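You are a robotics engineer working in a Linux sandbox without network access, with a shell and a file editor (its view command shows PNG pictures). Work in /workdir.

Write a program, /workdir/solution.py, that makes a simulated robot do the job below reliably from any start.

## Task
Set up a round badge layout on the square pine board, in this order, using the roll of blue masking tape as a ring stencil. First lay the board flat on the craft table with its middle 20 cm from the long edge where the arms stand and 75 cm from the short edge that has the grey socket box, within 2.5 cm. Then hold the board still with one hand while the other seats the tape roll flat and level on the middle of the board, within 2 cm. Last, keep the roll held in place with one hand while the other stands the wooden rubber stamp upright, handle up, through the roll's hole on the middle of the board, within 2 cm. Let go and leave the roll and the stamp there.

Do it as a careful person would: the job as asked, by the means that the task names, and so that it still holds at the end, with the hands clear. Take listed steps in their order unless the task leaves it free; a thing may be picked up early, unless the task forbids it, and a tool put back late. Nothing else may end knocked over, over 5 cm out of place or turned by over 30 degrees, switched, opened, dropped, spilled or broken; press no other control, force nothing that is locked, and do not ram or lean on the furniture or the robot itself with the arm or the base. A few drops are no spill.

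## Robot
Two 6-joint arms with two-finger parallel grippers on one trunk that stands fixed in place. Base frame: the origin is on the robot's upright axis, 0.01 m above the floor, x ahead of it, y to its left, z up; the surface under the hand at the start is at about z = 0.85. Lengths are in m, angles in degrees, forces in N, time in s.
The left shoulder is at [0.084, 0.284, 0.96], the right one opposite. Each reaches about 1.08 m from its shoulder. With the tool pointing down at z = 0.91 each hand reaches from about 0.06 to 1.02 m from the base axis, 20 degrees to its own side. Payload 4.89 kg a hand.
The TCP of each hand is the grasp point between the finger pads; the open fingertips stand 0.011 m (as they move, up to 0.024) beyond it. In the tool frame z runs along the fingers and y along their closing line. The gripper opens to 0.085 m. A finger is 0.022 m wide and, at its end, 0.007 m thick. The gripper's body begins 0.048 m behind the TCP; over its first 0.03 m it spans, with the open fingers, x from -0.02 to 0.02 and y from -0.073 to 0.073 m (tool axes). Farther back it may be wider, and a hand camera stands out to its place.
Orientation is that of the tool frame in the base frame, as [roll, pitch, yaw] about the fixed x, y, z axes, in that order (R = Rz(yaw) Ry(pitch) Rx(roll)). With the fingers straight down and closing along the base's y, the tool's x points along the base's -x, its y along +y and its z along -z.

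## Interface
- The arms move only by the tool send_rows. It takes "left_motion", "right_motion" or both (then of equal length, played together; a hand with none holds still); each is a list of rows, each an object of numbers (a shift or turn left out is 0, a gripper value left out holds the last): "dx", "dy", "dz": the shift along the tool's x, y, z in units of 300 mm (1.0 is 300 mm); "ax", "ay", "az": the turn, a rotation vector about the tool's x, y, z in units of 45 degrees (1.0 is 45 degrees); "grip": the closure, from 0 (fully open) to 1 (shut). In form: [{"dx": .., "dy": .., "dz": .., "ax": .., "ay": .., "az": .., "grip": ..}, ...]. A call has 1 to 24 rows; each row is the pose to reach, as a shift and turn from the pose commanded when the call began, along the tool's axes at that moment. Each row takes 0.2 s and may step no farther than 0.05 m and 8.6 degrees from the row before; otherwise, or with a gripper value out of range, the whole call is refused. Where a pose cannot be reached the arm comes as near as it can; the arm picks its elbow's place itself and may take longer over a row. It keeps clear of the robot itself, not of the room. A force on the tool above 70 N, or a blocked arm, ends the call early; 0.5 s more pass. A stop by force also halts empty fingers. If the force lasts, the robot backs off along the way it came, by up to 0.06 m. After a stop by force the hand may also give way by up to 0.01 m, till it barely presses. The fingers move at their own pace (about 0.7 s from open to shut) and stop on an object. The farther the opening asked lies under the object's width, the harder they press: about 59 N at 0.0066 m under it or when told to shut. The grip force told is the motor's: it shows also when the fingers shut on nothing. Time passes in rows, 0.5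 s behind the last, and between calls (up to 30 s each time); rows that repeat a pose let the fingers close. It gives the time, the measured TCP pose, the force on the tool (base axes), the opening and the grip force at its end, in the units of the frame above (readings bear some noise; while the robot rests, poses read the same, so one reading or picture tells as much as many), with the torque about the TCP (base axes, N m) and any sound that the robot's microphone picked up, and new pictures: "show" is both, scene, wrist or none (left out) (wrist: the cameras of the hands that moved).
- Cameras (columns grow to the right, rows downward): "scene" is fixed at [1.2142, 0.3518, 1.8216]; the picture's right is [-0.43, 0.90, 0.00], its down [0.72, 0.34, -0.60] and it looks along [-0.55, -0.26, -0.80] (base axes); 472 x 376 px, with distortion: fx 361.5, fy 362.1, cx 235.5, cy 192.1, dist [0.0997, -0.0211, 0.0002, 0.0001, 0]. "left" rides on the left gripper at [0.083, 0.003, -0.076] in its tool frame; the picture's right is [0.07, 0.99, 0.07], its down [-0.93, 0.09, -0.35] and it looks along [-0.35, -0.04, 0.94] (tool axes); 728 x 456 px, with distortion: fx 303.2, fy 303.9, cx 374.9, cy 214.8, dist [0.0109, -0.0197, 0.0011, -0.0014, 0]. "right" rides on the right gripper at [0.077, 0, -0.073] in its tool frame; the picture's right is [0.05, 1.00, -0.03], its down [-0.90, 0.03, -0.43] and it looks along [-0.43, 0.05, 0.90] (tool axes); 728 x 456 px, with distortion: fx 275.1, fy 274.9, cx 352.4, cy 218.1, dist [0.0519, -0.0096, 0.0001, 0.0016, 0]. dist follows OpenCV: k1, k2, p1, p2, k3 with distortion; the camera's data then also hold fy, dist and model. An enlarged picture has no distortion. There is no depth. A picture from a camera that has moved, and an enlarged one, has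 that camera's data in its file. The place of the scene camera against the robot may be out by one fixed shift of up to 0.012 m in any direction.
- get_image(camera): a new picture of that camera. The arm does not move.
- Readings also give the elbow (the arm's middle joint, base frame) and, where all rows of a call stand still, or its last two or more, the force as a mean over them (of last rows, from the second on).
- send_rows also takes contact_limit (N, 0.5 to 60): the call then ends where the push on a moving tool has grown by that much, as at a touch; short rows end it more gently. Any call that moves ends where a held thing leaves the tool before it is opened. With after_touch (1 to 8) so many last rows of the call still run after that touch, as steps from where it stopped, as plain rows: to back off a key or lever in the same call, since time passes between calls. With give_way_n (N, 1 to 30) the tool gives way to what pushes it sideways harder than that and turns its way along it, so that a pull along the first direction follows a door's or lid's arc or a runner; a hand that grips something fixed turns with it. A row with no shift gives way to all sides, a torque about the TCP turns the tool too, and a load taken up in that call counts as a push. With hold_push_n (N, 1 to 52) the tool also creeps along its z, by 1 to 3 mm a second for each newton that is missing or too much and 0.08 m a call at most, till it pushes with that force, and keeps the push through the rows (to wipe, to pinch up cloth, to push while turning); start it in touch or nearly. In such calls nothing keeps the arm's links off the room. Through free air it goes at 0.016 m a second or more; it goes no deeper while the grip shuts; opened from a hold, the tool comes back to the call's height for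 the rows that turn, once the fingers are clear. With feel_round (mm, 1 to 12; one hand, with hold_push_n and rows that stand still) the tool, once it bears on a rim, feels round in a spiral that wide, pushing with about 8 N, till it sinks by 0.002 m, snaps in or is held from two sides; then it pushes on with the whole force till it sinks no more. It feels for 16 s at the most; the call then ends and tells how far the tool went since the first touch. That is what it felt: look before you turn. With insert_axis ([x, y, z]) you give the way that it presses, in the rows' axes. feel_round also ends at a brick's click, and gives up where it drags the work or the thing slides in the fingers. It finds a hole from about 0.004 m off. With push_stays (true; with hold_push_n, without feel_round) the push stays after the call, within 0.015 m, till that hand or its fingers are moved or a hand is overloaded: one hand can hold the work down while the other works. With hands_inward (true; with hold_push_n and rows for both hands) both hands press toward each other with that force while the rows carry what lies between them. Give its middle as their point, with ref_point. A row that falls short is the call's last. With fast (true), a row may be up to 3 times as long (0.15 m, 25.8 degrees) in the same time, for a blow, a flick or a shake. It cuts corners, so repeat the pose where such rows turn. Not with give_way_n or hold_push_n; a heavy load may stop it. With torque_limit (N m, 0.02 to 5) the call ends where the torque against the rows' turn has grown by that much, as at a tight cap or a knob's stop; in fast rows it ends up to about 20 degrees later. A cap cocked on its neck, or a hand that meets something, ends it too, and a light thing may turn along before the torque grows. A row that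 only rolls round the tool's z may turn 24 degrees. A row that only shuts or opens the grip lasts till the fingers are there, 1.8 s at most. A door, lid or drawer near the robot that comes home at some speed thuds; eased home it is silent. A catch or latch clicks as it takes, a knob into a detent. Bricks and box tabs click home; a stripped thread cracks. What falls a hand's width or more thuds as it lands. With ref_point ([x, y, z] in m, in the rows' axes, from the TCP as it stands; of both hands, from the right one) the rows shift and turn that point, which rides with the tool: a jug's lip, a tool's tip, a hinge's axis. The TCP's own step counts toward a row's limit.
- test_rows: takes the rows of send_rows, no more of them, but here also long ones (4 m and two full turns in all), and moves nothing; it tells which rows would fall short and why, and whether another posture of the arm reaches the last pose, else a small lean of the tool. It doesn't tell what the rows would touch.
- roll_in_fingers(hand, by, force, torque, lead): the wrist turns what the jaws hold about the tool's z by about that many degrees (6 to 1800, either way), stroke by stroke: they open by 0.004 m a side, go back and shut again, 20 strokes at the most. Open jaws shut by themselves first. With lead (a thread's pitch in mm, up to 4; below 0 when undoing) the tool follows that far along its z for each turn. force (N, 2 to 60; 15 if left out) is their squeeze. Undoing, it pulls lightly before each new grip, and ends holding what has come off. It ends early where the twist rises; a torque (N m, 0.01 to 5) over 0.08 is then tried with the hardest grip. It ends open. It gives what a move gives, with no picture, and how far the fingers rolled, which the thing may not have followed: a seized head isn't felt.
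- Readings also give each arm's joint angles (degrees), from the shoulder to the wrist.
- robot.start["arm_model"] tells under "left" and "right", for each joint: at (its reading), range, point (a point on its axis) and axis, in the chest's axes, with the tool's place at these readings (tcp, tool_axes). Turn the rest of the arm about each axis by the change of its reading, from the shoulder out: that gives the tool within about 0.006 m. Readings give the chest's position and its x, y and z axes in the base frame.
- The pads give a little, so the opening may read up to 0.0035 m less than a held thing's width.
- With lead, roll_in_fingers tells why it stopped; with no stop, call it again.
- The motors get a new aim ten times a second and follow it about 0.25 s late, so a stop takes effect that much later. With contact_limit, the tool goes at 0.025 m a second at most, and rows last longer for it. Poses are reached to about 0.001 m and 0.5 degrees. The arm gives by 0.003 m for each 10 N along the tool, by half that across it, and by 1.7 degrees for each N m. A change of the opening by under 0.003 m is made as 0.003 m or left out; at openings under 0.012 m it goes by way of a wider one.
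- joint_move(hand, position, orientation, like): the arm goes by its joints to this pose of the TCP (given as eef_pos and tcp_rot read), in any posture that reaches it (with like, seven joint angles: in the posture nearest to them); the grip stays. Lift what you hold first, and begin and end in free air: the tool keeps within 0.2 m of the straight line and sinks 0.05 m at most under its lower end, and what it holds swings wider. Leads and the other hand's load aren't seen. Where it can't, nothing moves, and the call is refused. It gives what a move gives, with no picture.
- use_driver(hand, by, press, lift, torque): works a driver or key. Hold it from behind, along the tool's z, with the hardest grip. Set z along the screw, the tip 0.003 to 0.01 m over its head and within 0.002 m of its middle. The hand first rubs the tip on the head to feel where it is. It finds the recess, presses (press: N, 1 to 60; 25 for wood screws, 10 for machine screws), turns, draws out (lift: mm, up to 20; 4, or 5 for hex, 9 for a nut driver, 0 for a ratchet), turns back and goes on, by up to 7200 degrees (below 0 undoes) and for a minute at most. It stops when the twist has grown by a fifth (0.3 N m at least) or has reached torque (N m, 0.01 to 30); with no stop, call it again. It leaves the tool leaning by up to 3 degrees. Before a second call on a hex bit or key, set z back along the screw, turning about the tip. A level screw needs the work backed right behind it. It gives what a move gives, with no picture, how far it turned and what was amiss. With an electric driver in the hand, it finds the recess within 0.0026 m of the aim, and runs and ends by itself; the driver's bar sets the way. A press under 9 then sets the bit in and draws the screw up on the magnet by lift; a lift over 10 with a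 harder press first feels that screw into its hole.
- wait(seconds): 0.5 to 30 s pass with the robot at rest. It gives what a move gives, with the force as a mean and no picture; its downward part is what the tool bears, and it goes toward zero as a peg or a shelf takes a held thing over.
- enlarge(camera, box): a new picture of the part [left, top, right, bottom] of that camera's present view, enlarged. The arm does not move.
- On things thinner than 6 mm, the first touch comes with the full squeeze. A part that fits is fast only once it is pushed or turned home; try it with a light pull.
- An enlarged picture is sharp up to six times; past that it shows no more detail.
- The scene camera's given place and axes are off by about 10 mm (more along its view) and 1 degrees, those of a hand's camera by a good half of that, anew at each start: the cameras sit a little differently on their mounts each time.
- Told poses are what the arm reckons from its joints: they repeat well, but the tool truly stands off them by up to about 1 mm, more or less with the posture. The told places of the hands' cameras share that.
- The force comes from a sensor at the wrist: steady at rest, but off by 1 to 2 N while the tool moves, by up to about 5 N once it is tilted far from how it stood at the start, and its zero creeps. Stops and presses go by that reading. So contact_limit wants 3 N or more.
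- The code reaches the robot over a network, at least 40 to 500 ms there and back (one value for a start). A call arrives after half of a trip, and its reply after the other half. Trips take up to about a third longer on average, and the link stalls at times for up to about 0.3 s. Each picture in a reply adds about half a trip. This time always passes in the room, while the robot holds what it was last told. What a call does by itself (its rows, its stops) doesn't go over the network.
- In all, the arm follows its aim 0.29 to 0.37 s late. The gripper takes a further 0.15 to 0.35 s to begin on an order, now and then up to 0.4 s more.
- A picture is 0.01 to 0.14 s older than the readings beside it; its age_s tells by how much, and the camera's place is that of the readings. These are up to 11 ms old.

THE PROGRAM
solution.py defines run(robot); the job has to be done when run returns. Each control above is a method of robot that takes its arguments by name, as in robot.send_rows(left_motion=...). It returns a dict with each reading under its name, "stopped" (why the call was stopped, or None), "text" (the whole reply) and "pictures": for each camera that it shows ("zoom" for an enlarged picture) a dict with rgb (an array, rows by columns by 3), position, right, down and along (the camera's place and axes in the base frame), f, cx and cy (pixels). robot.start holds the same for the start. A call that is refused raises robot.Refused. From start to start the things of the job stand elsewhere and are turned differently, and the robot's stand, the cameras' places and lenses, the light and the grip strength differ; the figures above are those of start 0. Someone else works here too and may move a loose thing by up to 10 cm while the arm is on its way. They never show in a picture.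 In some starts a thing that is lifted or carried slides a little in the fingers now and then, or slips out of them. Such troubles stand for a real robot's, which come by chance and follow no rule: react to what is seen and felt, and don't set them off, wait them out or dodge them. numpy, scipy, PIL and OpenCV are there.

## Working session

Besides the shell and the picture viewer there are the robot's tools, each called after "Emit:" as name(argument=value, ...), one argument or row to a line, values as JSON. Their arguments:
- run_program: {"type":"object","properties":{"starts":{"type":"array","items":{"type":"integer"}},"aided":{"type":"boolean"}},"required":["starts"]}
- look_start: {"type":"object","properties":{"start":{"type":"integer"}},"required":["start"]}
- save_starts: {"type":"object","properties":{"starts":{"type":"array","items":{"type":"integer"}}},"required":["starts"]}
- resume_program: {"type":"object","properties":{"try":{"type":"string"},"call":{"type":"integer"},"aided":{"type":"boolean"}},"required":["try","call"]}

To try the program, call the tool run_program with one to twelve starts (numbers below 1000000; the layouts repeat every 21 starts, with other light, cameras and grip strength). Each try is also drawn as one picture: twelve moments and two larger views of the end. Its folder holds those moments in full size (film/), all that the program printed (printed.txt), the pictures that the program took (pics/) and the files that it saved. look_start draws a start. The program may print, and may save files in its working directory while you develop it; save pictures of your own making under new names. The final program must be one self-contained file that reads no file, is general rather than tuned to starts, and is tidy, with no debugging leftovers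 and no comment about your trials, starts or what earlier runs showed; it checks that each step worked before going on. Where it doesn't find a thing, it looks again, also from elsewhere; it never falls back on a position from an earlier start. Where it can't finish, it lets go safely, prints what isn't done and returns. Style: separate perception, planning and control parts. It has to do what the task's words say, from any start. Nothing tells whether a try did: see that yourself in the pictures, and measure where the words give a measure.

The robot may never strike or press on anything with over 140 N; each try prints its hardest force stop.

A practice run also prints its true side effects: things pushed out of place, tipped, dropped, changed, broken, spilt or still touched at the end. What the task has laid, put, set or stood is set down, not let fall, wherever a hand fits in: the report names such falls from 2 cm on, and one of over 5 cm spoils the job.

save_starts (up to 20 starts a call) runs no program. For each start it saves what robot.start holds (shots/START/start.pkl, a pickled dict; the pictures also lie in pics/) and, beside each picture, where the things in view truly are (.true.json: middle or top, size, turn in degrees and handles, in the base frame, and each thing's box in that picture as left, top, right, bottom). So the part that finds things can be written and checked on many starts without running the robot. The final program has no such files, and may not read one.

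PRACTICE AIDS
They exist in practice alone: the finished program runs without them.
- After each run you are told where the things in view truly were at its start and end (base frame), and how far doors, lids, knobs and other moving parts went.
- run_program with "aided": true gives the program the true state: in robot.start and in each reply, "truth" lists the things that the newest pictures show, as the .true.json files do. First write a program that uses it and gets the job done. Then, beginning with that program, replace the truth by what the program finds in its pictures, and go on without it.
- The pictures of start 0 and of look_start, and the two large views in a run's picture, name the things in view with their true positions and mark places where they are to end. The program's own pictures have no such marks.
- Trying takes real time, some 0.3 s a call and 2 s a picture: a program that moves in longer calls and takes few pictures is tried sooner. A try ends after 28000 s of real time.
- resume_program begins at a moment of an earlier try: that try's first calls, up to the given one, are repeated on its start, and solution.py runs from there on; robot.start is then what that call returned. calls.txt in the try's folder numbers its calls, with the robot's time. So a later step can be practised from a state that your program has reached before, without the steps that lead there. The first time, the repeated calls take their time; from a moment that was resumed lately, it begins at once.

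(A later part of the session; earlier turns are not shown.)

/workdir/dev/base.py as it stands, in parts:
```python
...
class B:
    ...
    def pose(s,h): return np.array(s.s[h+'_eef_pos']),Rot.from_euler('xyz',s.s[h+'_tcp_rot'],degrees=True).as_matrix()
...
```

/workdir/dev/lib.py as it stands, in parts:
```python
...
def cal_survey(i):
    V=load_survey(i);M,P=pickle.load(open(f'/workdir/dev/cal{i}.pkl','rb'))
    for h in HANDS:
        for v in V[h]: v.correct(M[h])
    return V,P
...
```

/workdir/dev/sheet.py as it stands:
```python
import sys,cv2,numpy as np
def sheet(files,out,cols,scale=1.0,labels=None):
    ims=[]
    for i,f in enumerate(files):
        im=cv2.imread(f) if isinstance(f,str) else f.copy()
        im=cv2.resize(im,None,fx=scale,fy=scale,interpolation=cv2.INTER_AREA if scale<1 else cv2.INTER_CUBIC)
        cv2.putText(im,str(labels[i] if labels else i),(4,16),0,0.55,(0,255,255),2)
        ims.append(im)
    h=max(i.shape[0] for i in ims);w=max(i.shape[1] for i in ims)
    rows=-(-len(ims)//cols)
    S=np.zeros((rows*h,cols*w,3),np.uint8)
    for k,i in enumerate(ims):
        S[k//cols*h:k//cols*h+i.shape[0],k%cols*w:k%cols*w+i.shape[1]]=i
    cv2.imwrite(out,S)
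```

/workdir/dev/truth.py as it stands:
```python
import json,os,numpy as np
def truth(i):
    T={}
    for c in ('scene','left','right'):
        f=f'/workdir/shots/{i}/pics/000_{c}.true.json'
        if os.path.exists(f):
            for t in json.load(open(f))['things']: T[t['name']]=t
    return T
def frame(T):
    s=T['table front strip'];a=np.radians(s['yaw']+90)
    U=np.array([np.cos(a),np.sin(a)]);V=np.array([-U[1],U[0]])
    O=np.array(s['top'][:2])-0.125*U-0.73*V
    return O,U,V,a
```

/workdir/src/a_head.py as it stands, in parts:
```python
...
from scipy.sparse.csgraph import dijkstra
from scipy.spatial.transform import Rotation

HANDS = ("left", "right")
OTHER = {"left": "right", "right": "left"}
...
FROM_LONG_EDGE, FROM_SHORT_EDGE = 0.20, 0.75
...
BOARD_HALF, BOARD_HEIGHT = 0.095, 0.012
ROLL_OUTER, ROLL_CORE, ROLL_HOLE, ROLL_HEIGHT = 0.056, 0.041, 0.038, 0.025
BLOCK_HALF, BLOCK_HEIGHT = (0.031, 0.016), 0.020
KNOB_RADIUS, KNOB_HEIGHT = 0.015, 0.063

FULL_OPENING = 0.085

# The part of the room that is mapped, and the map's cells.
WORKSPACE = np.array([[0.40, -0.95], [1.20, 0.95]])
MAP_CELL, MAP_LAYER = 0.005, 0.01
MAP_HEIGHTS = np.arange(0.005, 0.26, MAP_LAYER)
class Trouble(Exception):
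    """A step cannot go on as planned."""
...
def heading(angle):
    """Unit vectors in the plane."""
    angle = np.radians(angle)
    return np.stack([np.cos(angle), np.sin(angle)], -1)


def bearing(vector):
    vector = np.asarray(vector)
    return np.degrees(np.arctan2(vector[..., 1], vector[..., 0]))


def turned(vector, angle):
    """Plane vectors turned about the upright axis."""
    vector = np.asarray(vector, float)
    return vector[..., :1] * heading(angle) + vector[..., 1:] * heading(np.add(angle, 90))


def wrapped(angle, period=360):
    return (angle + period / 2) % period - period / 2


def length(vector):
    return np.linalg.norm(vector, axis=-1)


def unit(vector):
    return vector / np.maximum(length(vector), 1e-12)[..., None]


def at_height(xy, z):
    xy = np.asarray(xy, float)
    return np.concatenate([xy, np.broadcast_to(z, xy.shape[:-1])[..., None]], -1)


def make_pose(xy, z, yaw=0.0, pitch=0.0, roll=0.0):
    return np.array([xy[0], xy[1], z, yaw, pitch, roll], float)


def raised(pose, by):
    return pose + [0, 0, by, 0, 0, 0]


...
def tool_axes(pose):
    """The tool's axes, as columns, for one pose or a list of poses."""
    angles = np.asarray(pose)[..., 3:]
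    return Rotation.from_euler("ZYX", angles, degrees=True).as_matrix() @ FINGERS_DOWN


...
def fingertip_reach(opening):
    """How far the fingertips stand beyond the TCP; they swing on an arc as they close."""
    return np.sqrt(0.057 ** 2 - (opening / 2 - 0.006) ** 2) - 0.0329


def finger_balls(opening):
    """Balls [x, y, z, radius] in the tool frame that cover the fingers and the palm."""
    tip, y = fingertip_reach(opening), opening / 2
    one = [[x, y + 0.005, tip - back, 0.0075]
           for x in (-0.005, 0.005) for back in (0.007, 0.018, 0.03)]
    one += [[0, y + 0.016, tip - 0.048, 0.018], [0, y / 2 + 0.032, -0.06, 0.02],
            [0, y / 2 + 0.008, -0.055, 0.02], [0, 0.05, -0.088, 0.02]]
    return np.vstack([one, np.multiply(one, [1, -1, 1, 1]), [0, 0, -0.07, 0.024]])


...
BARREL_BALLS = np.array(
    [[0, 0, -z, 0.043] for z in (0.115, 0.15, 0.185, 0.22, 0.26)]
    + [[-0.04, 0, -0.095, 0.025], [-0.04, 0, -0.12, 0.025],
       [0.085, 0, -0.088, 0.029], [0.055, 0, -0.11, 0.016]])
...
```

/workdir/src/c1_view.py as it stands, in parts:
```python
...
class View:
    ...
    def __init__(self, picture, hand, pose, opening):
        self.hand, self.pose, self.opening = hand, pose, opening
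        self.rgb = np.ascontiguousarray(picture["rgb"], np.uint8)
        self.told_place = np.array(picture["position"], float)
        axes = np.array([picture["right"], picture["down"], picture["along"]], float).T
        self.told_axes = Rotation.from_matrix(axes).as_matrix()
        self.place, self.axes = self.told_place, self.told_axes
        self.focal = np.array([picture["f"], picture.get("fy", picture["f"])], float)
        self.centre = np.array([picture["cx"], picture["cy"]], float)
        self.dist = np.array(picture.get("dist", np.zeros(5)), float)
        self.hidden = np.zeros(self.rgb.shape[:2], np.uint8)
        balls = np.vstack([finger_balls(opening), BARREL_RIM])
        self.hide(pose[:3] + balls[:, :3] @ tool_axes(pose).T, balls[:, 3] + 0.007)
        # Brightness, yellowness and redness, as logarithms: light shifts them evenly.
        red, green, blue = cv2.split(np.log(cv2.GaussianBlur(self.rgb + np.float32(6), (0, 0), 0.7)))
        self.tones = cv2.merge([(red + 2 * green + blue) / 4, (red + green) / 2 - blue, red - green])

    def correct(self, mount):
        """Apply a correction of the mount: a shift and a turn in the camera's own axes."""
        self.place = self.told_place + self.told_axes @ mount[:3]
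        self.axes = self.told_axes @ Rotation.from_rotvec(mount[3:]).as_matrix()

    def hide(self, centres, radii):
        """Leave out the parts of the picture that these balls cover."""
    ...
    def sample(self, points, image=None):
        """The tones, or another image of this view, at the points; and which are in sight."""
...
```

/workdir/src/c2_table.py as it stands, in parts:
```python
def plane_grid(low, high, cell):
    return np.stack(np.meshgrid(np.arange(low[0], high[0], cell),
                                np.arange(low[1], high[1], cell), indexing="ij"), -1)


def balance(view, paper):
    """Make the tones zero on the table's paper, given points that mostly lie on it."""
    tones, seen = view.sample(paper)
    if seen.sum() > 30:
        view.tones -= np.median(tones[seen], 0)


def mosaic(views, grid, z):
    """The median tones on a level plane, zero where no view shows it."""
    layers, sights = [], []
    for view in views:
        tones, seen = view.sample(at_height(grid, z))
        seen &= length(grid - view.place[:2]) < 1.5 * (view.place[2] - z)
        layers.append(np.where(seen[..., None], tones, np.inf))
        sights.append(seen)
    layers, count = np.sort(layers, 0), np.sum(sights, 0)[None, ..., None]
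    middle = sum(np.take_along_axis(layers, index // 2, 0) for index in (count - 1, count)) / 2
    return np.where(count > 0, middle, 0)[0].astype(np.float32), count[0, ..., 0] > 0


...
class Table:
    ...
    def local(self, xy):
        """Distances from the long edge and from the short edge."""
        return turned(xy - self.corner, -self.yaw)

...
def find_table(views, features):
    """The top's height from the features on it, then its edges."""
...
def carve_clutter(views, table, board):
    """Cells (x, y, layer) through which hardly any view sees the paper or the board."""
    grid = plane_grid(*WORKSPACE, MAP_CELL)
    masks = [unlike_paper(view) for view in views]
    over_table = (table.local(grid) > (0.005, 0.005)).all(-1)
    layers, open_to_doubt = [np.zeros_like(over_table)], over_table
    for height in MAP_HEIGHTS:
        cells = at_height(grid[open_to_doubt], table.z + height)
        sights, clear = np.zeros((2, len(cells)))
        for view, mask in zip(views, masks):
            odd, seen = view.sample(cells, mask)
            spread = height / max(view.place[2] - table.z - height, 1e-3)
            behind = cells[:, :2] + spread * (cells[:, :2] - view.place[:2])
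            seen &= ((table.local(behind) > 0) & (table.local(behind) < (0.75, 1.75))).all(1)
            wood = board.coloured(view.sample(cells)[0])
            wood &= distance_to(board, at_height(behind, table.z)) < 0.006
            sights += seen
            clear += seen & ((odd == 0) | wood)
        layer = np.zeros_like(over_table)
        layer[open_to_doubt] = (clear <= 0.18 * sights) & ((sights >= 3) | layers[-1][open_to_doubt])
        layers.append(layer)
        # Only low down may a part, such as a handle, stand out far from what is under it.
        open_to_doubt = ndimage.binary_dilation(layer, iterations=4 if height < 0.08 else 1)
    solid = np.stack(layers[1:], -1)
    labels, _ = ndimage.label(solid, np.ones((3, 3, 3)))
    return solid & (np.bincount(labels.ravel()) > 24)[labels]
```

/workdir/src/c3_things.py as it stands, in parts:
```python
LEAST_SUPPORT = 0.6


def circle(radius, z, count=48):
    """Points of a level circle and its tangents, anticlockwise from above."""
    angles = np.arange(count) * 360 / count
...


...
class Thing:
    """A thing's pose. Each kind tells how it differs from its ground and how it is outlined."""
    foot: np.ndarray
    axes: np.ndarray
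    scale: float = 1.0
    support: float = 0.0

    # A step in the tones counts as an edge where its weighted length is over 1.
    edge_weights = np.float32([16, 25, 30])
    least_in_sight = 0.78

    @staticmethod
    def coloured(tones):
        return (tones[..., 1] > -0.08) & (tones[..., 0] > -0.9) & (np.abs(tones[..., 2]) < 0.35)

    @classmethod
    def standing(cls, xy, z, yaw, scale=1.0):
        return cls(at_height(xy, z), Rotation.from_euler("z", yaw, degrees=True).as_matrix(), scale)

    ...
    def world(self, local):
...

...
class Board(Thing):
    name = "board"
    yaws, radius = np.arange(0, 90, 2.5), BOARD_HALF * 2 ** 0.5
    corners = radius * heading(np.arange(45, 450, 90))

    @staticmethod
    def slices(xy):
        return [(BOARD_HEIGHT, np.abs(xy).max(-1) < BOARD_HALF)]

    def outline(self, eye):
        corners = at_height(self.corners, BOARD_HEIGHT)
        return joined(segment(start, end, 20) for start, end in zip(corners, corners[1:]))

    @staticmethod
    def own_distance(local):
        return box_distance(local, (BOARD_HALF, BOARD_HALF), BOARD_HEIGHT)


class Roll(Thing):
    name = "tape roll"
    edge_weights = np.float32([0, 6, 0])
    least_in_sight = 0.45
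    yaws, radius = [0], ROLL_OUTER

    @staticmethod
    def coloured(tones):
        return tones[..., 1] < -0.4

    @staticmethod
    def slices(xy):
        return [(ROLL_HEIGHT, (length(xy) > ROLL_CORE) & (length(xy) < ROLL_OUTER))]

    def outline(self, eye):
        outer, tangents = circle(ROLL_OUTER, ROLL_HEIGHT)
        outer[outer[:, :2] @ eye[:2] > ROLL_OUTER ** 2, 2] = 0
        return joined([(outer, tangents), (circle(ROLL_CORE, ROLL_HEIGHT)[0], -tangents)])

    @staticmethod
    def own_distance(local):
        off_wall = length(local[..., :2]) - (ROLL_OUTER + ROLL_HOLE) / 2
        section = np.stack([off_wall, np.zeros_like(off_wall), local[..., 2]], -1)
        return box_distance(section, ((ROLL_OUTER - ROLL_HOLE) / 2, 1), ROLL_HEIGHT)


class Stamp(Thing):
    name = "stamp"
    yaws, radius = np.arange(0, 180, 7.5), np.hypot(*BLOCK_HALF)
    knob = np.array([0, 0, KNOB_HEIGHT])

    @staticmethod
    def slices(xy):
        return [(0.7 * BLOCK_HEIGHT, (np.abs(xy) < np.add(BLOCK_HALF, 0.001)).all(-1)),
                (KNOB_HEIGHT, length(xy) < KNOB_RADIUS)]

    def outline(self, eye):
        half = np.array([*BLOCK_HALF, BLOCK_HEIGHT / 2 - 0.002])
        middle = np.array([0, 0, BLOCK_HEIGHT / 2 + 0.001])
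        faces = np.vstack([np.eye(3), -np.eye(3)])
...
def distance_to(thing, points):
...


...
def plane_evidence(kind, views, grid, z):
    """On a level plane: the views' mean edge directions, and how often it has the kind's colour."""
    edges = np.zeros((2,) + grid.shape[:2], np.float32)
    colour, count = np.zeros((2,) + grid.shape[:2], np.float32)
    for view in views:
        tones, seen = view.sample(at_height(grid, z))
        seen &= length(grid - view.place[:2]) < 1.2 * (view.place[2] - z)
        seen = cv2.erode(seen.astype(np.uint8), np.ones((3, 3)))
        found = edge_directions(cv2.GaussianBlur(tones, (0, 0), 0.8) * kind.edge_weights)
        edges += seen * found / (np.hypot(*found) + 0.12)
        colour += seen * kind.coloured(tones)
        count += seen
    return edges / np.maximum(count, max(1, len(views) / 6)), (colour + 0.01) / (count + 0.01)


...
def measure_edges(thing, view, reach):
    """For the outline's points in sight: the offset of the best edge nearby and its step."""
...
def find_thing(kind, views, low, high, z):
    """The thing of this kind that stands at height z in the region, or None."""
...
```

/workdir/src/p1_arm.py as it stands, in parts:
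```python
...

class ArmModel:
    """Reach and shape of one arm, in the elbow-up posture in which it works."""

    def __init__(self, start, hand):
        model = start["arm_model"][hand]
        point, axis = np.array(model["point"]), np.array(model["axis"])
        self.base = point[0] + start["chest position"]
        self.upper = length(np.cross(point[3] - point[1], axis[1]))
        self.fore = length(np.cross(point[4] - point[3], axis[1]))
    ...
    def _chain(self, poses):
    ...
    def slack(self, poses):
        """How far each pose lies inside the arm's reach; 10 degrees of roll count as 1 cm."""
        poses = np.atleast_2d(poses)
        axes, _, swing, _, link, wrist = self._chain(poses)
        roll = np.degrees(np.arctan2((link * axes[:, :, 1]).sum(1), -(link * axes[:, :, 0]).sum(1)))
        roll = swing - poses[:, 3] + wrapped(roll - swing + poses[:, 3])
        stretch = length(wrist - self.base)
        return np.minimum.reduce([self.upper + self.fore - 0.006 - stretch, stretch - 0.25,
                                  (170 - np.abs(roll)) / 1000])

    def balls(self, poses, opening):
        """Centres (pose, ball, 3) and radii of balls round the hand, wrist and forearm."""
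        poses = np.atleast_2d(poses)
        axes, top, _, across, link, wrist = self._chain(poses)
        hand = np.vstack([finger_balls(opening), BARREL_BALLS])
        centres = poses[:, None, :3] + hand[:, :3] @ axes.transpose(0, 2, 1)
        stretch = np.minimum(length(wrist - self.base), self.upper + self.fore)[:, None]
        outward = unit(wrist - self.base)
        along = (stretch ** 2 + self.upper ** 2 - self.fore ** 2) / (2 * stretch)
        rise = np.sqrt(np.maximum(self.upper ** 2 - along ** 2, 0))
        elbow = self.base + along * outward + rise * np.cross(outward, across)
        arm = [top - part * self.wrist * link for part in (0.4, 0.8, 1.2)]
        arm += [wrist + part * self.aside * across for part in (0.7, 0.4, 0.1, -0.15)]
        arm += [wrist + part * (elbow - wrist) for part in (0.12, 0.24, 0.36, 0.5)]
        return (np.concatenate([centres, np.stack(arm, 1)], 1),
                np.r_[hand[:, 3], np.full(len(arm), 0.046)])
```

```bash
cd /workdir && python - <<'E'
s=open('src/a_head.py').read()
s=s.replace("from scipy.spatial.transform import Rotation","from scipy.spatial import cKDTree\nfrom scipy.spatial.distance import cdist\nfrom scipy.spatial.transform import Rotation")
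s=s.replace("FULL_OPENING = 0.085\n","FULL_OPENING, FINGER_HALF_WIDTH, FINGER_THICKNESS = 0.085, 0.011, 0.007\n")
s=s.replace('''def finger_balls(opening):''','''def fingertips_at(points, angles, opening):
    """Poses with these angles whose fingertips are centred on the points and reach down to them."""
    poses = np.c_[points, angles]
    axes = tool_axes(poses)
    poses[:, :3] -= fingertip_reach(opening) * axes[:, :, 2]
    poses[:, 2] += np.abs(axes[:, 2, :2]) @ [FINGER_HALF_WIDTH, opening / 2 + FINGER_THICKNESS]
    return poses


def finger_balls(opening):''')
open('src/a_head.py','w').write(s)

s=open('src/c1_view.py').read()
s=s.replace('''(red + green) / 2 - blue, red - green])
''','''(red + green) / 2 - blue, red - green])
        self.paper = None

    def balance(self, paper):
        """Make the tones zero on the paper that covers the table."""
        self.paper = paper
        self.tones -= paper
''')
open('src/c1_view.py','w').write(s)

s=open('src/c2_table.py').read()
a=s.index('def balance');b=s.index('def mosaic')
s=s[:a]+'''def balance_on(views, points):
    """Balance the views of one camera, given points that mostly lie on the table's paper."""
    samples = [tones[seen] for tones, seen in (view.sample(points) for view in views)]
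    for view, own in zip(views, samples):
        view.balance(np.median(own if len(own) > 30 else np.vstack(samples), 0))


'''+s[b:]
s=s.replace('''    for view in views:
        balance(view, at_height(middle, z))
''','''    for hand in HANDS:
        balance_on([view for view in views if view.hand == hand], at_height(middle, z))
''')
open('src/c2_table.py','w').write(s)

s=open('src/c3_things.py').read()
s=s.replace("seen &= length(grid - view.place[:2]) < 1.2 * (view.place[2] - z)","seen &= length(grid - view.place[:2]) < (1.2 if len(views) > 1 else 3) * (view.place[2] - z)")
s=s.replace("LEAST_SUPPORT = 0.6\n\n\n","")
s=s.replace("    least_in_sight = 0.78\n","    least_in_sight, least_support = 0.6, 0.6\n")
s=s.replace('''    name = "board"
''','''    name = "board"
    least_in_sight, least_support = 0.78, 0.8
''')
s=s.replace("LEAST_SUPPORT","kind.least_support")
s=s.replace('''    yaws, radius = [0], ROLL_OUTER
''','''    yaws, radius = [0], ROLL_OUTER
    balls = np.c_[circle(ROLL_OUTER - 0.011, ROLL_HEIGHT / 2, 16)[0], np.full(16, 0.013)]
''')
s=s.replace('''    knob = np.array([0, 0, KNOB_HEIGHT])
''','''    knob = np.array([0, 0, KNOB_HEIGHT])
    balls = np.array([[x, y, 0.011, 0.011] for x in (-0.022, 0, 0.022) for y in (-0.007, 0.007)])
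''')
open('src/c3_things.py','w').write(s)
E
cat > src/c4_scene.py <<'E'
class Scene:
    """What is known of the work place: the table, the job's things and the clutter."""

    def __init__(self, table, things, clutter):
        self.table, self.things = table, things
        self.mark = table.place([FROM_LONG_EDGE, FROM_SHORT_EDGE])
        cells = plane_grid(*WORKSPACE, MAP_CELL)
        for thing in things.values():
            own = distance_to(thing, at_height(cells, table.z + 0.005)) < 0.009
            clutter = clutter & ~ndimage.binary_fill_holes(own)[..., None]
        labels, _ = ndimage.label(clutter, np.ones((3, 3, 3)))
        clutter &= (np.bincount(labels.ravel()) > 24)[labels]
        low = clutter[..., :2].any(-1)
        self.clutter_outlines = cells[low & ~ndimage.binary_erosion(low)]
        self.field = ndimage.distance_transform_edt(
            ~np.pad(clutter, ((0, 0), (0, 0), (0, 12))), (MAP_CELL, MAP_CELL, MAP_LAYER))

    def clutter_distance(self, points):
        origin = at_height(WORKSPACE[0], self.table.z + MAP_HEIGHTS[0])
        index = (points - origin) / (MAP_CELL, MAP_CELL, MAP_LAYER)
        return ndimage.map_coordinates(self.field, np.moveaxis(index, -1, 0), order=1, mode="nearest")

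    @property
    def board_middle(self):
        return self.things[Board].world([0, 0, BOARD_HEIGHT])

    def ground(self, xy):
        """The height of the table or the board under these points."""
        on_board = distance_to(self.things[Board], at_height(xy, self.table.z + 0.005)) < 0
        return np.where(on_board, self.board_middle[2], self.table.z)

    def update(self, kind, views, within):
        """Look for the thing round its last known place; whether it was found."""
        last, found = self.things[kind], []
        low, high = last.xy - within - kind.radius, last.xy + within + kind.radius
        grounds = [self.table.z] if kind is Board else np.unique(self.ground(plane_grid(low, high, 0.02)))
        for z in grounds:
            thing = find_thing(kind, views, low, high, z)
            if thing and (kind is Board or self.ground(thing.xy) == z):
                found.append(thing)
        if found:
            self.things[kind] = max(found, key=lambda thing: thing.support)
        return bool(found)

    def contradicts(self, kind, view):
        """Whether the view shows that the thing is no longer where it was."""
        _, _, offsets, steps = measure_edges(self.things[kind], view, 0.007)
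        return len(steps) > 12 and ((np.abs(offsets) < 0.006) & (steps > 0.6)).mean() < 0.6


E
cat > src/p2_space.py <<'E'
NO_LOAD = np.zeros((0, 4))
PARKED = {"left": make_pose((0.52, 0.44), 1.19), "right": make_pose((0.52, -0.44), 1.19)}

# Costs: one is what an extra push is worth, TOUCH_COST what a touch by mistake is.
TOUCH_COST = 10.0


@dataclass
class Hand:
    """One hand as it is, or as it would be: its pose, its opening and balls round its load."""
    name: str
    arm: ArmModel
    pose: np.ndarray
    opening: float
    load: np.ndarray

    def balls(self, poses):
        poses = np.atleast_2d(poses)
        own = np.vstack([finger_balls(self.opening), BARREL_BALLS, self.load])
        centres = poses[:, None, :3] + own[:, :3] @ tool_axes(poses).transpose(0, 2, 1)
        links = self.arm.links(poses)
        return np.hstack([centres, links]), np.r_[own[:, 3], np.full(links.shape[1], LINK_RADIUS)]

    def parked(self):
        return replace(self, pose=PARKED[self.name], load=NO_LOAD)


def crowding(gaps, wanted):
    """Zero where all gaps are as wide as wanted, one at a touch and more for an overlap."""
    return np.maximum(1 - (gaps / wanted).min(-1), 0) ** 2


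def pose_cost(scene, hand, other, poses, handled=()):
    """The cost of each pose for coming near things, the other hand or the end of the reach."""
    poses = np.atleast_2d(poses)
    centres, radii = hand.balls(poses)
    wanted = 0.014 + 0.45 * radii
    cost = crowding(scene.clutter_distance(centres) - radii, wanted)
    for kind in {Roll, Stamp} - set(handled):
        cost += crowding(distance_to(scene.things[kind], centres) - radii, wanted)
    bulky = radii > (0.019 if Table in handled else 0)
    above = centres[..., 2] - scene.ground(centres[..., :2]) - radii
    cost += crowding(above[:, bulky], wanted[bulky])
    (other_centres,), other_radii = other.balls(other.pose)
    near = (length(centres[:, ::4, None] - other_centres[::4]) < 0.3).any((1, 2))
    apart = (cdist(centres[near].reshape(-1, 3), other_centres) - 1.2 * other_radii).min(1)
    cost[near] += crowding(apart.reshape(-1, len(radii)) - radii, wanted)
    cost += 2 * crowding(hand.arm.slack(poses)[:, None], 0.012)
    return TOUCH_COST * cost


def effort(start, poses):
    """The way from one pose to others; 360 degrees count as 0.5 m."""
    return length((poses - start)[..., :3]) + length((poses - start)[..., 3:]) / 720


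def plan_route(scene, hand, other, goal, handled=()):
    """Poses between which straight moves take the hand to the goal, clear of everything."""
    random, parts = np.random.default_rng(0), np.linspace(0, 1, 13)[1:, None]

    def cheapest(routes):
        legs = routes[:, :-1, None] + parts * np.diff(routes, axis=1)[:, :, None]
        costs = pose_cost(scene, hand, other, legs.reshape(-1, 6), handled).reshape(legs.shape[:3])
        ways = effort(routes[:, :-1], routes[:, 1:])
        total = costs.max((1, 2)) + (ways * (1 + 10 * costs.mean(2))).sum(1)
        return routes[total.argmin()], costs[total.argmin()].max()

    straight = np.array([hand.pose, hand.pose, (hand.pose + goal) / 2, goal, goal])
    routes = [straight]
    for rise, back in product(np.arange(0, 0.3, 0.04), (0, 0.07, 0.15, 0.25)):
        routes.append(straight.copy())
        routes[-1][1:4, 2] = straight[:, 2].max() + rise
        routes[-1][2, 0] -= back
    route, worst = cheapest(np.array(routes))
    unavoidable = pose_cost(scene, hand, other, straight[[0, -1]], handled).max()
    for spread in np.geomspace(1.5, 0.1, 30):
        if worst < 0.2:
            break
        routes = np.repeat([route], 30, 0)
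        routes[1:, 1:4] += (spread * random.normal(size=(29, 3, 6)) * [0.07, 0.07, 0.05, 25, 8, 0]
                            * (random.random((29, 3, 1)) < 0.6))
        route, worst = cheapest(routes)
    if worst > max(TOUCH_COST, 1.3 * unavoidable):
        raise Trouble(f"the {hand.name} hand has no free way")
    return route


def plan_look(scene, hand, other, camera, point, distance, tried):
    """A pose for a free view down on the point, other than from the places already tried."""
    angles = np.array(list(product(range(-180, 181, 15), range(-10, 41, 10), (-20, -10, 0, 10, 20))))
    poses = np.c_[np.zeros(angles.shape), angles]
    axes = tool_axes(poses)
    sights = axes @ camera.sight
    eyes = point - distance * sights
    poses[:, :3] = eyes - axes @ camera.eye
    along = np.linspace(0.03, distance - 0.09, 6)[:, None]
    beam = np.c_[camera.eye + along * camera.sight, 0.2 * along]
    cost = (pose_cost(scene, hand, other, poses) + 6 * length(sights[:, :2]) ** 2
            + 0.1 * pose_cost(scene, replace(hand, load=beam), other, poses, (Roll, Stamp))
            + effort(hand.pose, poses))
    for eye in tried:
        cost += 3 * np.exp(-(length(eyes - eye) / 0.07) ** 2)
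    return poses[cost.argmin()]


E
cat > src/p3_push.py <<'E'
# The board is pushed by its edge with both open fingers, along arcs on which it cannot
# slide off them: the way may bend so much a metre and slant so much from square to the edge.
MOST_BEND, MOST_SLANT = 150, 11
PUSH_RUN_UP, PUSH_HOVER, PUSH_GAP = 0.014, 0.05, 0.003


@dataclass
class Pushes:
    """Arcs between board poses: where each begins, the way it pushes, its slant, turn and length."""
    start: np.ndarray
    direction: np.ndarray
    slant: np.ndarray
    turn: np.ndarray
    way: np.ndarray

    @classmethod
    def joining(cls, starts, ends):
        chord, turn = ends[:, :2] - starts[:, :2], wrapped(ends[:, 2] - starts[:, 2], 90)
        slant = wrapped(bearing(chord) - turn / 2 - starts[:, 2], 90)
        return cls(starts[:, :2], bearing(chord) - turn / 2 - slant, slant, turn,
                   length(chord) / np.sinc(turn / 360))

    def along(self, count):
        """The board's middle and the pushing direction at so many points of each arc."""
        parts = np.linspace(0, 1, count)
        turn = self.turn[:, None] * parts
        chord = self.way[:, None] * parts * np.sinc(turn / 360)
        course = heading((self.direction + self.slant)[:, None] + turn / 2)
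        return self.start[:, None] + chord[..., None] * course, self.direction[:, None] + turn


def board_cost_map(scene, low, high, cell=0.004, step=3):
    """A function that tells what board poses cost for nearing things or the table's edge."""
    points = [scene.clutter_outlines]
    for kind in (Roll, Stamp):
        if scene.ground(scene.things[kind].xy) == scene.table.z:
            points.append(scene.things[kind].xy + circle(kind.radius, 0)[0][:, :2])
    points, grid = np.vstack(points), plane_grid(low, high, cell)
    gaps = np.array([cKDTree(turned(points, -yaw)).query(turned(grid, -yaw), p=np.inf)[0]
                     for yaw in range(0, 91, step)]) - BOARD_HALF * scene.things[Board].scale
    costs = (1.2 * crowding(gaps[..., None], 0.015)
             + 3 * crowding(scene.table.local(grid)[..., :1] - 0.05, 0.05))

    def cost(middles, yaws):
        index = [yaws % 90 / step, *np.moveaxis((middles - low) / cell, -1, 0)]
        return ndimage.map_coordinates(costs, index, order=1, mode="nearest")
    return cost


def best_stroke(scene, hands, start, end):
    """The cost, the hand and its poses, fingertips on the table, for one push."""
    push = Pushes.joining(start[None], end[None])
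    (middles,), (directions,) = push.along(3 + int(push.way[0] / 0.025))
    behind = BOARD_HALF * scene.things[Board].scale + FINGER_HALF_WIDTH
    # Set the fingers to either side of the line along which the force has to act.
    aside = -np.radians(BOARD_HALF * push.slant[0] + 0.007 * push.turn[0] / push.way[0])
    track = middles + turned([-behind, np.clip(aside, -0.028, 0.028)], directions)
    track = np.vstack([track[0] - PUSH_RUN_UP * heading(directions[0]), track])
    directions = np.r_[directions[0], directions]
    hand = replace(min(hands.values(), key=lambda hand: length(track - hand.arm.base[:2]).max()),
                   opening=FULL_OPENING)
    strokes = []
    for half_turns, lean in product(range(-3, 4), (0, 12, 24, -12)):
        yaws = directions + 180 * half_turns
        if np.abs(yaws).max() < 200:
            angles = np.c_[yaws, np.tile([lean * (-1) ** half_turns, 0], (len(yaws), 1))]
            stroke = fingertips_at(at_height(track, scene.table.z), angles, FULL_OPENING)
            strokes.append(np.vstack([stroke, raised(stroke[[0, -1]], PUSH_HOVER)]))
    strokes = np.array(strokes)
    costs = pose_cost(scene, hand, hands[OTHER[hand.name]].parked(), strokes.reshape(-1, 6), (Table,))
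    costs = (costs.reshape(strokes.shape[:2]).max(1) + (strokes[:, 0, 4] / 40) ** 2
             + np.abs(strokes[:, 0, 3]) / 2000)
    return costs.min(), hand.name, strokes[costs.argmin(), :-2]


def plan_push(scene, hands):
    """The hand and its poses for the first of the pushes that best bring the board to its mark."""
    board, random = scene.things[Board], np.random.default_rng(0)
    low, high = np.minimum(board.xy, scene.mark) - 0.11, np.maximum(board.xy, scene.mark) + 0.11
    board_cost = board_cost_map(scene, low - 0.04, high + 0.04)
    misses = np.vstack([[0, 0], 0.004 * heading(np.arange(30, 360, 90)),
                        0.008 * heading(np.arange(0, 360, 45))])
    goals = np.array([[*(scene.mark + miss), yaw] for miss in misses
                      for yaw in board.yaw + np.arange(0, 90, 4.5)])
    stops = np.c_[random.uniform(low, high, (900, 2)), random.uniform(0, 90, 900)]
    stops[:150, 2] = board.yaw
    nodes = np.vstack([[*board.xy, board.yaw], goals, stops[board_cost(stops[:, :2], stops[:, 2]) < 3]])
    last = np.arange(1, len(goals) + 1)
    source, target = np.nonzero(~np.eye(len(nodes), dtype=bool))
    pushes = Pushes.joining(nodes[source], nodes[target])
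    steady = ((np.abs(pushes.slant) < MOST_SLANT) & (np.abs(pushes.turn) < MOST_BEND * pushes.way)
              & (pushes.way > 0.006) & ~np.isin(source, last))
    source, target = source[steady], target[steady]
    pushes = Pushes.joining(nodes[source], nodes[target])
    swept = board_cost(*pushes.along(16))
    costs = (1 + pushes.way + 0.3 * (pushes.slant / MOST_SLANT) ** 2 + swept.max(1) + swept.mean(1)
             + 0.3 * (pushes.turn / pushes.way / MOST_BEND) ** 2)
    graph = csr_matrix((costs, (source, target)), (len(nodes),) * 2)
    # The hand's cost is only worked out for the pushes of a chain that looks best so far.
    strokes, best, least = {}, None, np.inf
    for _ in range(400):
        totals, before = dijkstra(graph, indices=0, return_predecessors=True)
        totals = totals[last] + 80 * length(goals[:, :2] - scene.mark)
        total, node = totals.min(), last[totals.argmin()]
        if total >= least - 0.15:
            break
        while node != 0:
            link = before[node], node
            if link not in strokes:
                strokes[link] = best_stroke(scene, hands, *nodes[list(link)])
                graph[link] += strokes[link][0]
                total += strokes[link][0]
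            node = before[node]
        if total < least:
            best, least = strokes[link], total
    if best is None or best[0] > 2 * TOUCH_COST:
        raise Trouble("there is no free way to push the board")
    return best[1:]


E
cat > src/p4_grip.py <<'E'
@dataclass
class Handling:
    """How a thing is taken: the opening before, its width in the grip, the heights to come from."""
    opening: float
    width: float
    empty_hover: float
    loaded_hover: float


HANDLING = {Roll: Handling(0.046, ROLL_OUTER - ROLL_HOLE, 0.075, 0.025),
            Stamp: Handling(0.058, 2 * KNOB_RADIUS, 0.065, ROLL_HEIGHT + 0.018)}
GRIP_PITCHES = (0, 10, -10, 20, -20, 30, -30, 38)
GRIP_YAWS = np.arange(-200, 201, 10)
HOLD_HOVER = 0.045


def grip_poses(thing, pitch):
    """All poses with this pitch that hold the stamp by its knob or the roll by its wall."""
    angles = np.array([[yaw, pitch, 0] for yaw in GRIP_YAWS], float)
    along = tool_axes(np.c_[angles, angles])[:, :, 2]
    if isinstance(thing, Stamp):
        return np.c_[thing.world(Stamp.knob) - 0.006 * along, angles]
    to_wall = thing.scale * (ROLL_OUTER + ROLL_HOLE) / 2 * heading(GRIP_YAWS + 90)
    tips = [at_height(thing.xy + side * to_wall + 0.01 * along[:, :2], thing.foot[2] + 0.005)
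            for side in (1, -1)]
    return np.vstack([fingertips_at(points, angles, HANDLING[Roll].width) for points in tips])


def plan_transfer(scene, hand, other, kind, foot):
    """The poses in which the hand takes the thing and sets it down, still level, at foot."""
    thing, handling = scene.things[kind], HANDLING[kind]
    hand = replace(hand, opening=handling.opening)

    def costs(poses, handled):
        both = np.vstack([poses, raised(poses, handling.empty_hover)])
        return pose_cost(scene, hand, other, both, handled).reshape(2, -1).max(0)

    options = []
    for pitch in GRIP_PITCHES:
        picks, places = grip_poses(thing, pitch), grip_poses(replace(thing, foot=foot), pitch)
        taking = costs(picks, (Table, kind)) + 0.3 * effort(hand.pose, picks)
        if kind is Stamp:
            # The fingers centre the block along their closing line; its length needs that most.
            taking += np.cos(np.radians(picks[:, 3] - thing.yaw)) ** 2
        setting = costs(places, (Table, Roll, kind)) + 5 * length(places[:, :3] - hand.arm.base)
        side = np.arange(len(picks)) // len(GRIP_YAWS)
        total = taking[:, None] + setting + np.abs(picks[:, None, 3] - places[:, 3]) / 300
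        total += np.where(side[:, None] == side, ((pitch - 5) / 45) ** 2, np.inf)
        pick, place = np.unravel_index(total.argmin(), total.shape)
        options.append((total.min(), picks[pick], places[place]))
    cost, pick, place = min(options, key=lambda option: option[0])
    if cost > 3 * TOUCH_COST:
        raise Trouble(f"there is no room for the hand at the {kind.name}")
    return pick, place


def plan_hold(scene, hand, other, kind):
    """A pose in which the shut fingertips bear on the thing's rim and leave its middle free."""
    thing, poses = scene.things[kind], []
    for yaw, lean, side in product(range(-195, 196, 15), (12, 22, 32, 42), (1, -1)):
        outward = heading(yaw - 90 * side)
        if kind is Board:
            to_rim = (BOARD_HALF * thing.scale - 0.018) / np.abs(turned(outward, -thing.yaw)).max()
            point = at_height(thing.xy + min(to_rim, 0.1) * outward, scene.board_middle[2])
        else:
            point = thing.world(at_height((ROLL_OUTER - 0.012) * turned(outward, -thing.yaw), ROLL_HEIGHT))
        poses.append(fingertips_at([point], [[yaw, 0, side * lean]], 0)[0])
    poses = np.array(poses)
    both = np.vstack([poses, raised(poses, HOLD_HOVER)])
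    cost = pose_cost(scene, replace(hand, opening=0), other, both, (Table, kind)).reshape(2, -1).max(0)
    return poses[(cost + (poses[:, 5] / 60) ** 2 + 0.5 * effort(hand.pose, poses)).argmin()]


def load_balls(thing, pose):
    """Balls round the thing, in the frame of the tool that holds it in this pose."""
    return np.c_[(thing.world(thing.balls[:, :3]) - pose[:3]) @ tool_axes(pose), thing.balls[:, 3]]


E
python - <<'E'
s=open('/workdir/src/p1_arm.py').read()
a=s.index('    def balls')
s=s[:a]+'''    def links(self, poses):
        """Centres (pose, ball, 3) of balls round the wrist and the forearm."""
        _, top, _, across, link, wrist = self._chain(poses)
        stretch = np.minimum(length(wrist - self.base), self.upper + self.fore)[:, None]
        outward = unit(wrist - self.base)
        along = (stretch ** 2 + self.upper ** 2 - self.fore ** 2) / (2 * stretch)
        rise = np.sqrt(np.maximum(self.upper ** 2 - along ** 2, 0))
        elbow = self.base + along * outward + rise * np.cross(outward, across)
        centres = [top - part * self.wrist * link for part in (0.4, 0.8, 1.2)]
        centres += [wrist + part * self.aside * across for part in (0.7, 0.4, 0.1, -0.15)]
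        centres += [wrist + part * (elbow - wrist) for part in (0.12, 0.24, 0.36, 0.5)]
        return np.stack(centres, 1)


'''
s=s.replace('''class ArmModel:''','''LINK_RADIUS = 0.046


class ArmModel:''').replace("        poses = np.atleast_2d(poses)\n","")
open('/workdir/src/p1_arm.py','w').write(s)
s=open('/workdir/src/c2_table.py').read()
s=s.replace('''    solid = np.stack(layers[1:], -1)
    labels, _ = ndimage.label(solid, np.ones((3, 3, 3)))
    return solid & (np.bincount(labels.ravel()) > 24)[labels]
''','''    return np.stack(layers[1:], -1)
''')
open('/workdir/src/c2_table.py','w').write(s)
E
cd dev; cat > t_scene.py <<'E'
from lib import *
for i in map(int,sys.argv[1:]):
    V,P=cal_survey(i);views=V['left']+V['right']
    tb=find_table(views,P[P[:,1]<-.05])
    th={k:find_thing(k,views,*WORKSPACE,tb.z) for k in (Board,Roll,Stamp)}
    pickle.dump((tb,th,np.packbits(carve_clutter(views,tb,th[Board]),axis=-1)),open(f'scene{i}.pkl','wb'))
E
cat >> lib.py <<'E'
ALL=[0,1,2,3,4,5,6,7,8,9,10,11,12,14,15,17,19,20,28,37,39,42,43,53,55,71,88]
def load_scene(i):
    tb,th,c=pickle.load(open(f'/workdir/dev/scene{i}.pkl','rb'))
    st=pickle.load(open(f'/workdir/shots/{i}/start.pkl','rb'))
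    return Scene(tb,th,np.unpackbits(c,axis=-1)[...,:len(MAP_HEIGHTS)]>0),{h:Hand(h,ArmModel(st,h),PARKED[h],.085,NO_LOAD) for h in HANDS}
class Top:
    def __init__(s,sc,k=420,lo=(.45,-.7),hi=(1.1,.75)):
        s.k=k;s.lo=np.array(lo);g=plane_grid(lo,hi,1/k);H=((sc.field==0)*(np.arange(sc.field.shape[2])+1)*.01).max(-1)
        ix=((g-WORKSPACE[0])/MAP_CELL).round().astype(int);H=H[ix[...,0],ix[...,1]]
        s.im=cv2.applyColorMap((H/.26*255).astype('u1'),cv2.COLORMAP_TURBO);s.im[H==0]=255;s.im[(sc.table.local(g)<0).any(-1)]=225
    def px(s,p): return ((np.asarray(p)[...,:2]-s.lo)*s.k)[...,::-1].round().astype(np.int32)
    def line(s,p,c,t=1): cv2.polylines(s.im,[s.px(p)],False,c,t)
    def ball(s,p,r,c): cv2.circle(s.im,tuple(int(v) for v in s.px(p)),int(r*s.k),c,1)
    def thing(s,q,c):
        if isinstance(q,Board): s.line(q.world(at_height(q.corners,0)),c)
        elif isinstance(q,Roll): s.ball(q.xy,.056,c);s.ball(q.xy,.038,c)
        else: s.line(q.world(at_height(np.sign(Board.corners)*BLOCK_HALF,0)),c)
    def hand(s,h,pose,c):
        C,R=h.balls(pose)
        for p,r in list(zip(C[0],R))[:30]: s.ball(p,r,c)
E
(python t_scene.py 0 1 2 3 4 5 6 7 8 9 10 11 12 14 & python t_scene.py 15 17 19 20 28 37 39 42 43 53 55 71 88; wait)
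cat > t_push.py <<'E'
from lib import *
ims=[];L=list(map(int,sys.argv[1:])) or ALL
for i in L:
    sc,H=load_scene(i);T=Top(sc,480,(.45,-.25),(1.05,.72));s=f'{i}:'
    for q in sc.things.values(): T.thing(q,(0,0,0))
    for k in range(5):
        b=sc.things[Board]
        if length(b.xy-sc.mark)<.012: break
        t=time.time();h,S=plan_push(sc,H);t=time.time()-t
        tips=S[:,:3]+fingertip_reach(.085)*tool_axes(S)[:,:,2]
        turn=S[-1,3]-S[1,3];xy=tips[-1,:2]+turned(b.xy-tips[1,:2],turn)
        c=pose_cost(sc,H[h],H[OTHER[h]],S,(Table,)).max()
        sc.things[Board]=Board.standing(xy,sc.table.z,b.yaw+turn,b.scale)
        col=[(0,0,255),(0,150,0),(255,0,255),(0,128,255),(0,0,0)][k]
        T.thing(sc.things[Board],col)
        for sg in(1,-1): T.line(tips+sg*.046*tool_axes(S)[:,:,1],col)
        s+=f' {h[0]} {length(xy-b.xy)*100:.0f}cm {turn:.0f}d p{S[0,4]:.0f} c{c:.1f} {t:.1f}s |'
    print(s,round(length(sc.things[Board].xy-sc.mark)*1000));ims.append(T.im)
sheet(ims,'../view/a.png',4,.85,L)
E
python t_push.py
```

```text
0: l 41cm -4d p-12 c0.0 0.8s | 8
1: l 35cm 10d p0 c0.0 0.6s | l 12cm -4d p0 c0.0 0.2s | 8
2: l 21cm 14d p0 c0.0 0.5s | 0
3: l 22cm -13d p0 c0.0 0.4s | l 9cm -4d p0 c0.0 0.2s | 8
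4: l 31cm 0d p0 c16.6 3.1s | l 5cm 0d p0 c0.0 0.3s | 0
5: l 13cm -9d p0 c0.0 0.3s | 0
6: l 19cm 3d p0 c0.0 0.4s | l 7cm -4d p0 c0.0 0.3s | 8
7: l 30cm 4d p0 c0.0 0.5s | 8
8: l 3cm 0d p0 c0.0 0.5s | l 28cm 0d p0 c0.0 0.5s | 0
9: l 35cm 0d p0 c0.0 0.5s | 8
10: l 33cm -4d p0 c0.0 0.6s | 8
11: l 39cm 22d p-12 c0.5 1.1s | 0
12: l 34cm 22d p0 c0.0 0.7s | 0
14: l 14cm 0d p0 c0.0 0.3s | 8
15: l 27cm -5d p-12 c0.0 0.5s | l 11cm -4d p0 c0.0 0.3s | 0
17: l 34cm 27d p0 c0.0 0.5s | r 10cm 4d p0 c0.0 0.3s | 8
19: l 12cm 13d p0 c0.0 0.5s | l 20cm 27d p0 c0.0 0.4s | 0
20: l 38cm 9d p0 c0.0 0.7s | 0
28: l 30cm 4d p0 c0.0 0.5s | 8
37: l 26cm 32d p0 c0.0 0.6s | 0
39: l 20cm 27d p0 c0.0 0.5s | 0
42: l 42cm 9d p-24 c0.8 0.9s | 8
43: l 36cm 10d p0 c0.0 0.7s | l 12cm -4d p0 c0.0 0.2s | 8
53: l 39cm 32d p-12 c0.0 0.8s | 0
55: l 5cm 0d p0 c0.0 0.4s | l 26cm 27d p-12 c0.0 0.4s | l 7cm -4d p0 c0.0 0.3s | 0
71: l 3cm 0d p0 c0.0 0.5s | l 28cm 0d p0 c0.0 0.5s | 0Traceback (most recent call last):
  File "/workdir/dev/t_push.py", line 9, in <module>
    t=time.time();h,S=plan_push(sc,H);t=time.time()-t
                      ~~~~~~~~~^^^^^^
  File "/workdir/src/p3_push.py", line 117, in plan_push
    raise Trouble("there is no free way to push the board")
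lib.Trouble: there is no free way to push the board
```

View /workdir/view/a.png

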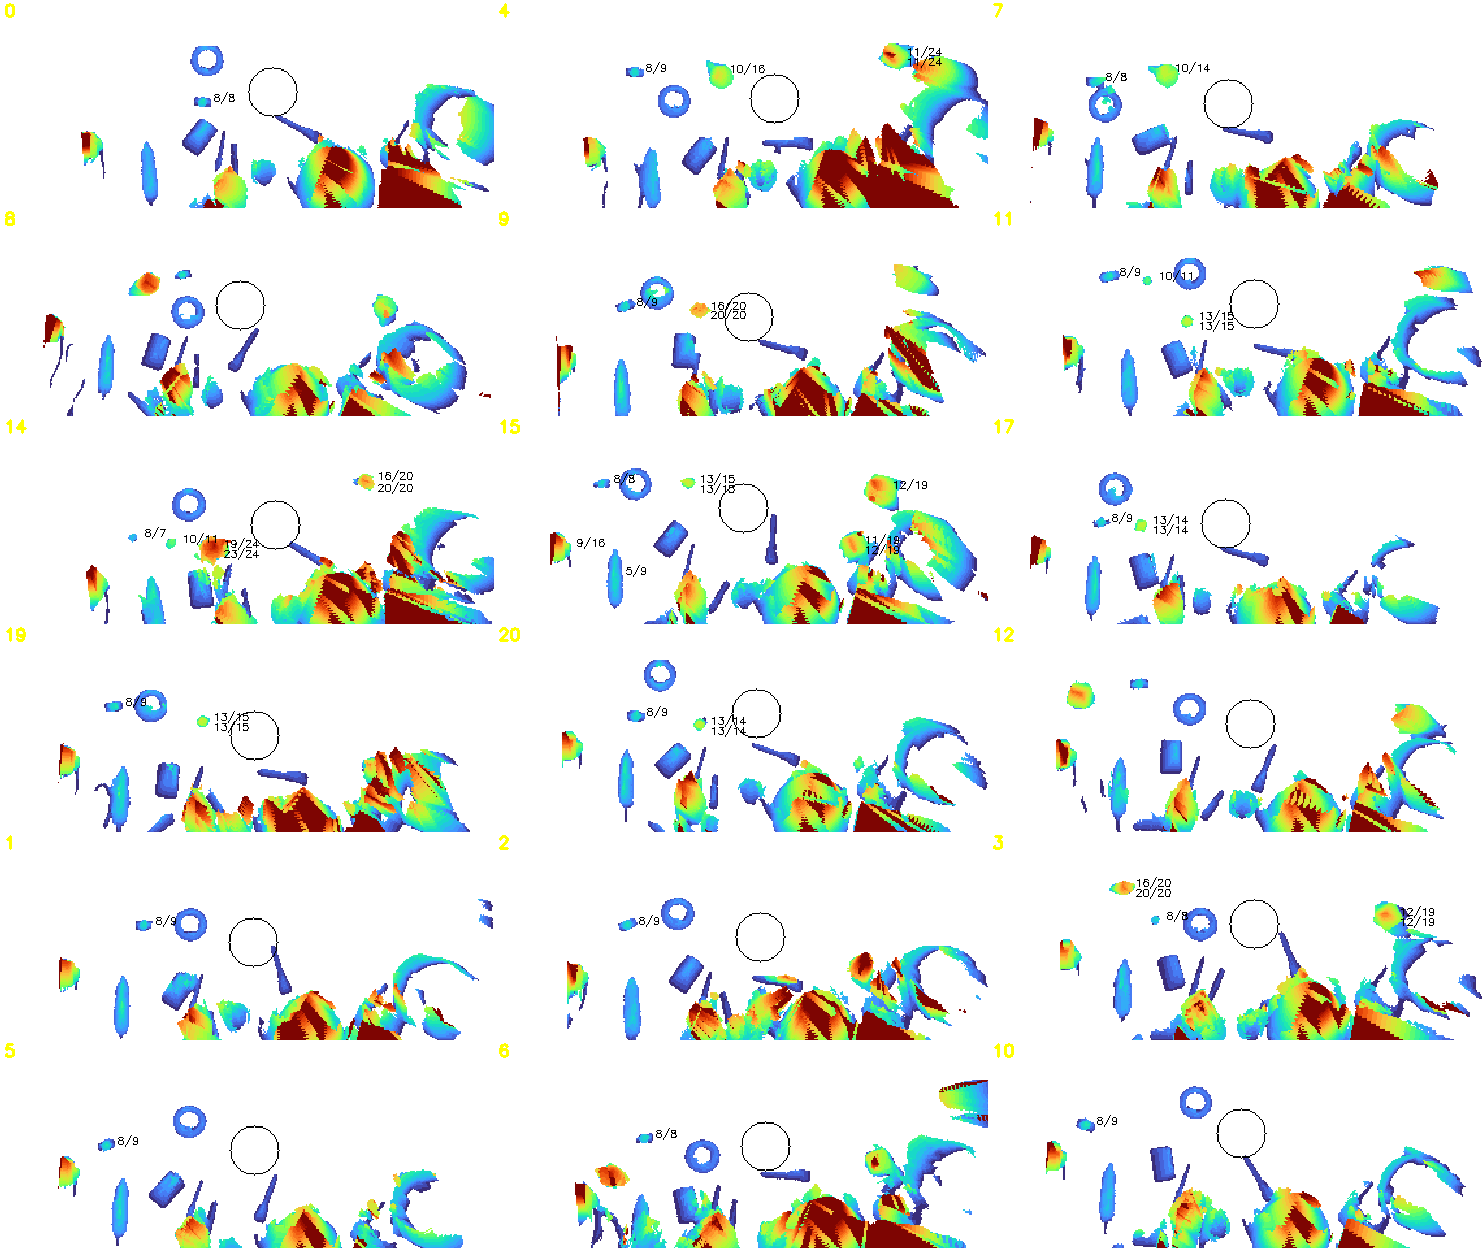

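```bash
cd /workdir/dev; cat > t.py <<'E'
from lib import *
ims=[]
for i in (4,88):
    sc,H=load_scene(i);T=Top(sc,620,(.45,-.1),(1.15,.9))
    for q in sc.things.values(): T.thing(q,(0,0,0))
    V,P=cal_survey(i)
    ims+=[T.im,cv2.resize(V['left'][8].rgb[::-1,::-1,::-1][:,:],None,fx=.85,fy=.85)]
sheet(ims,'../view/a.png',2,1)
E
python t.py
```

```text
(no output)
```

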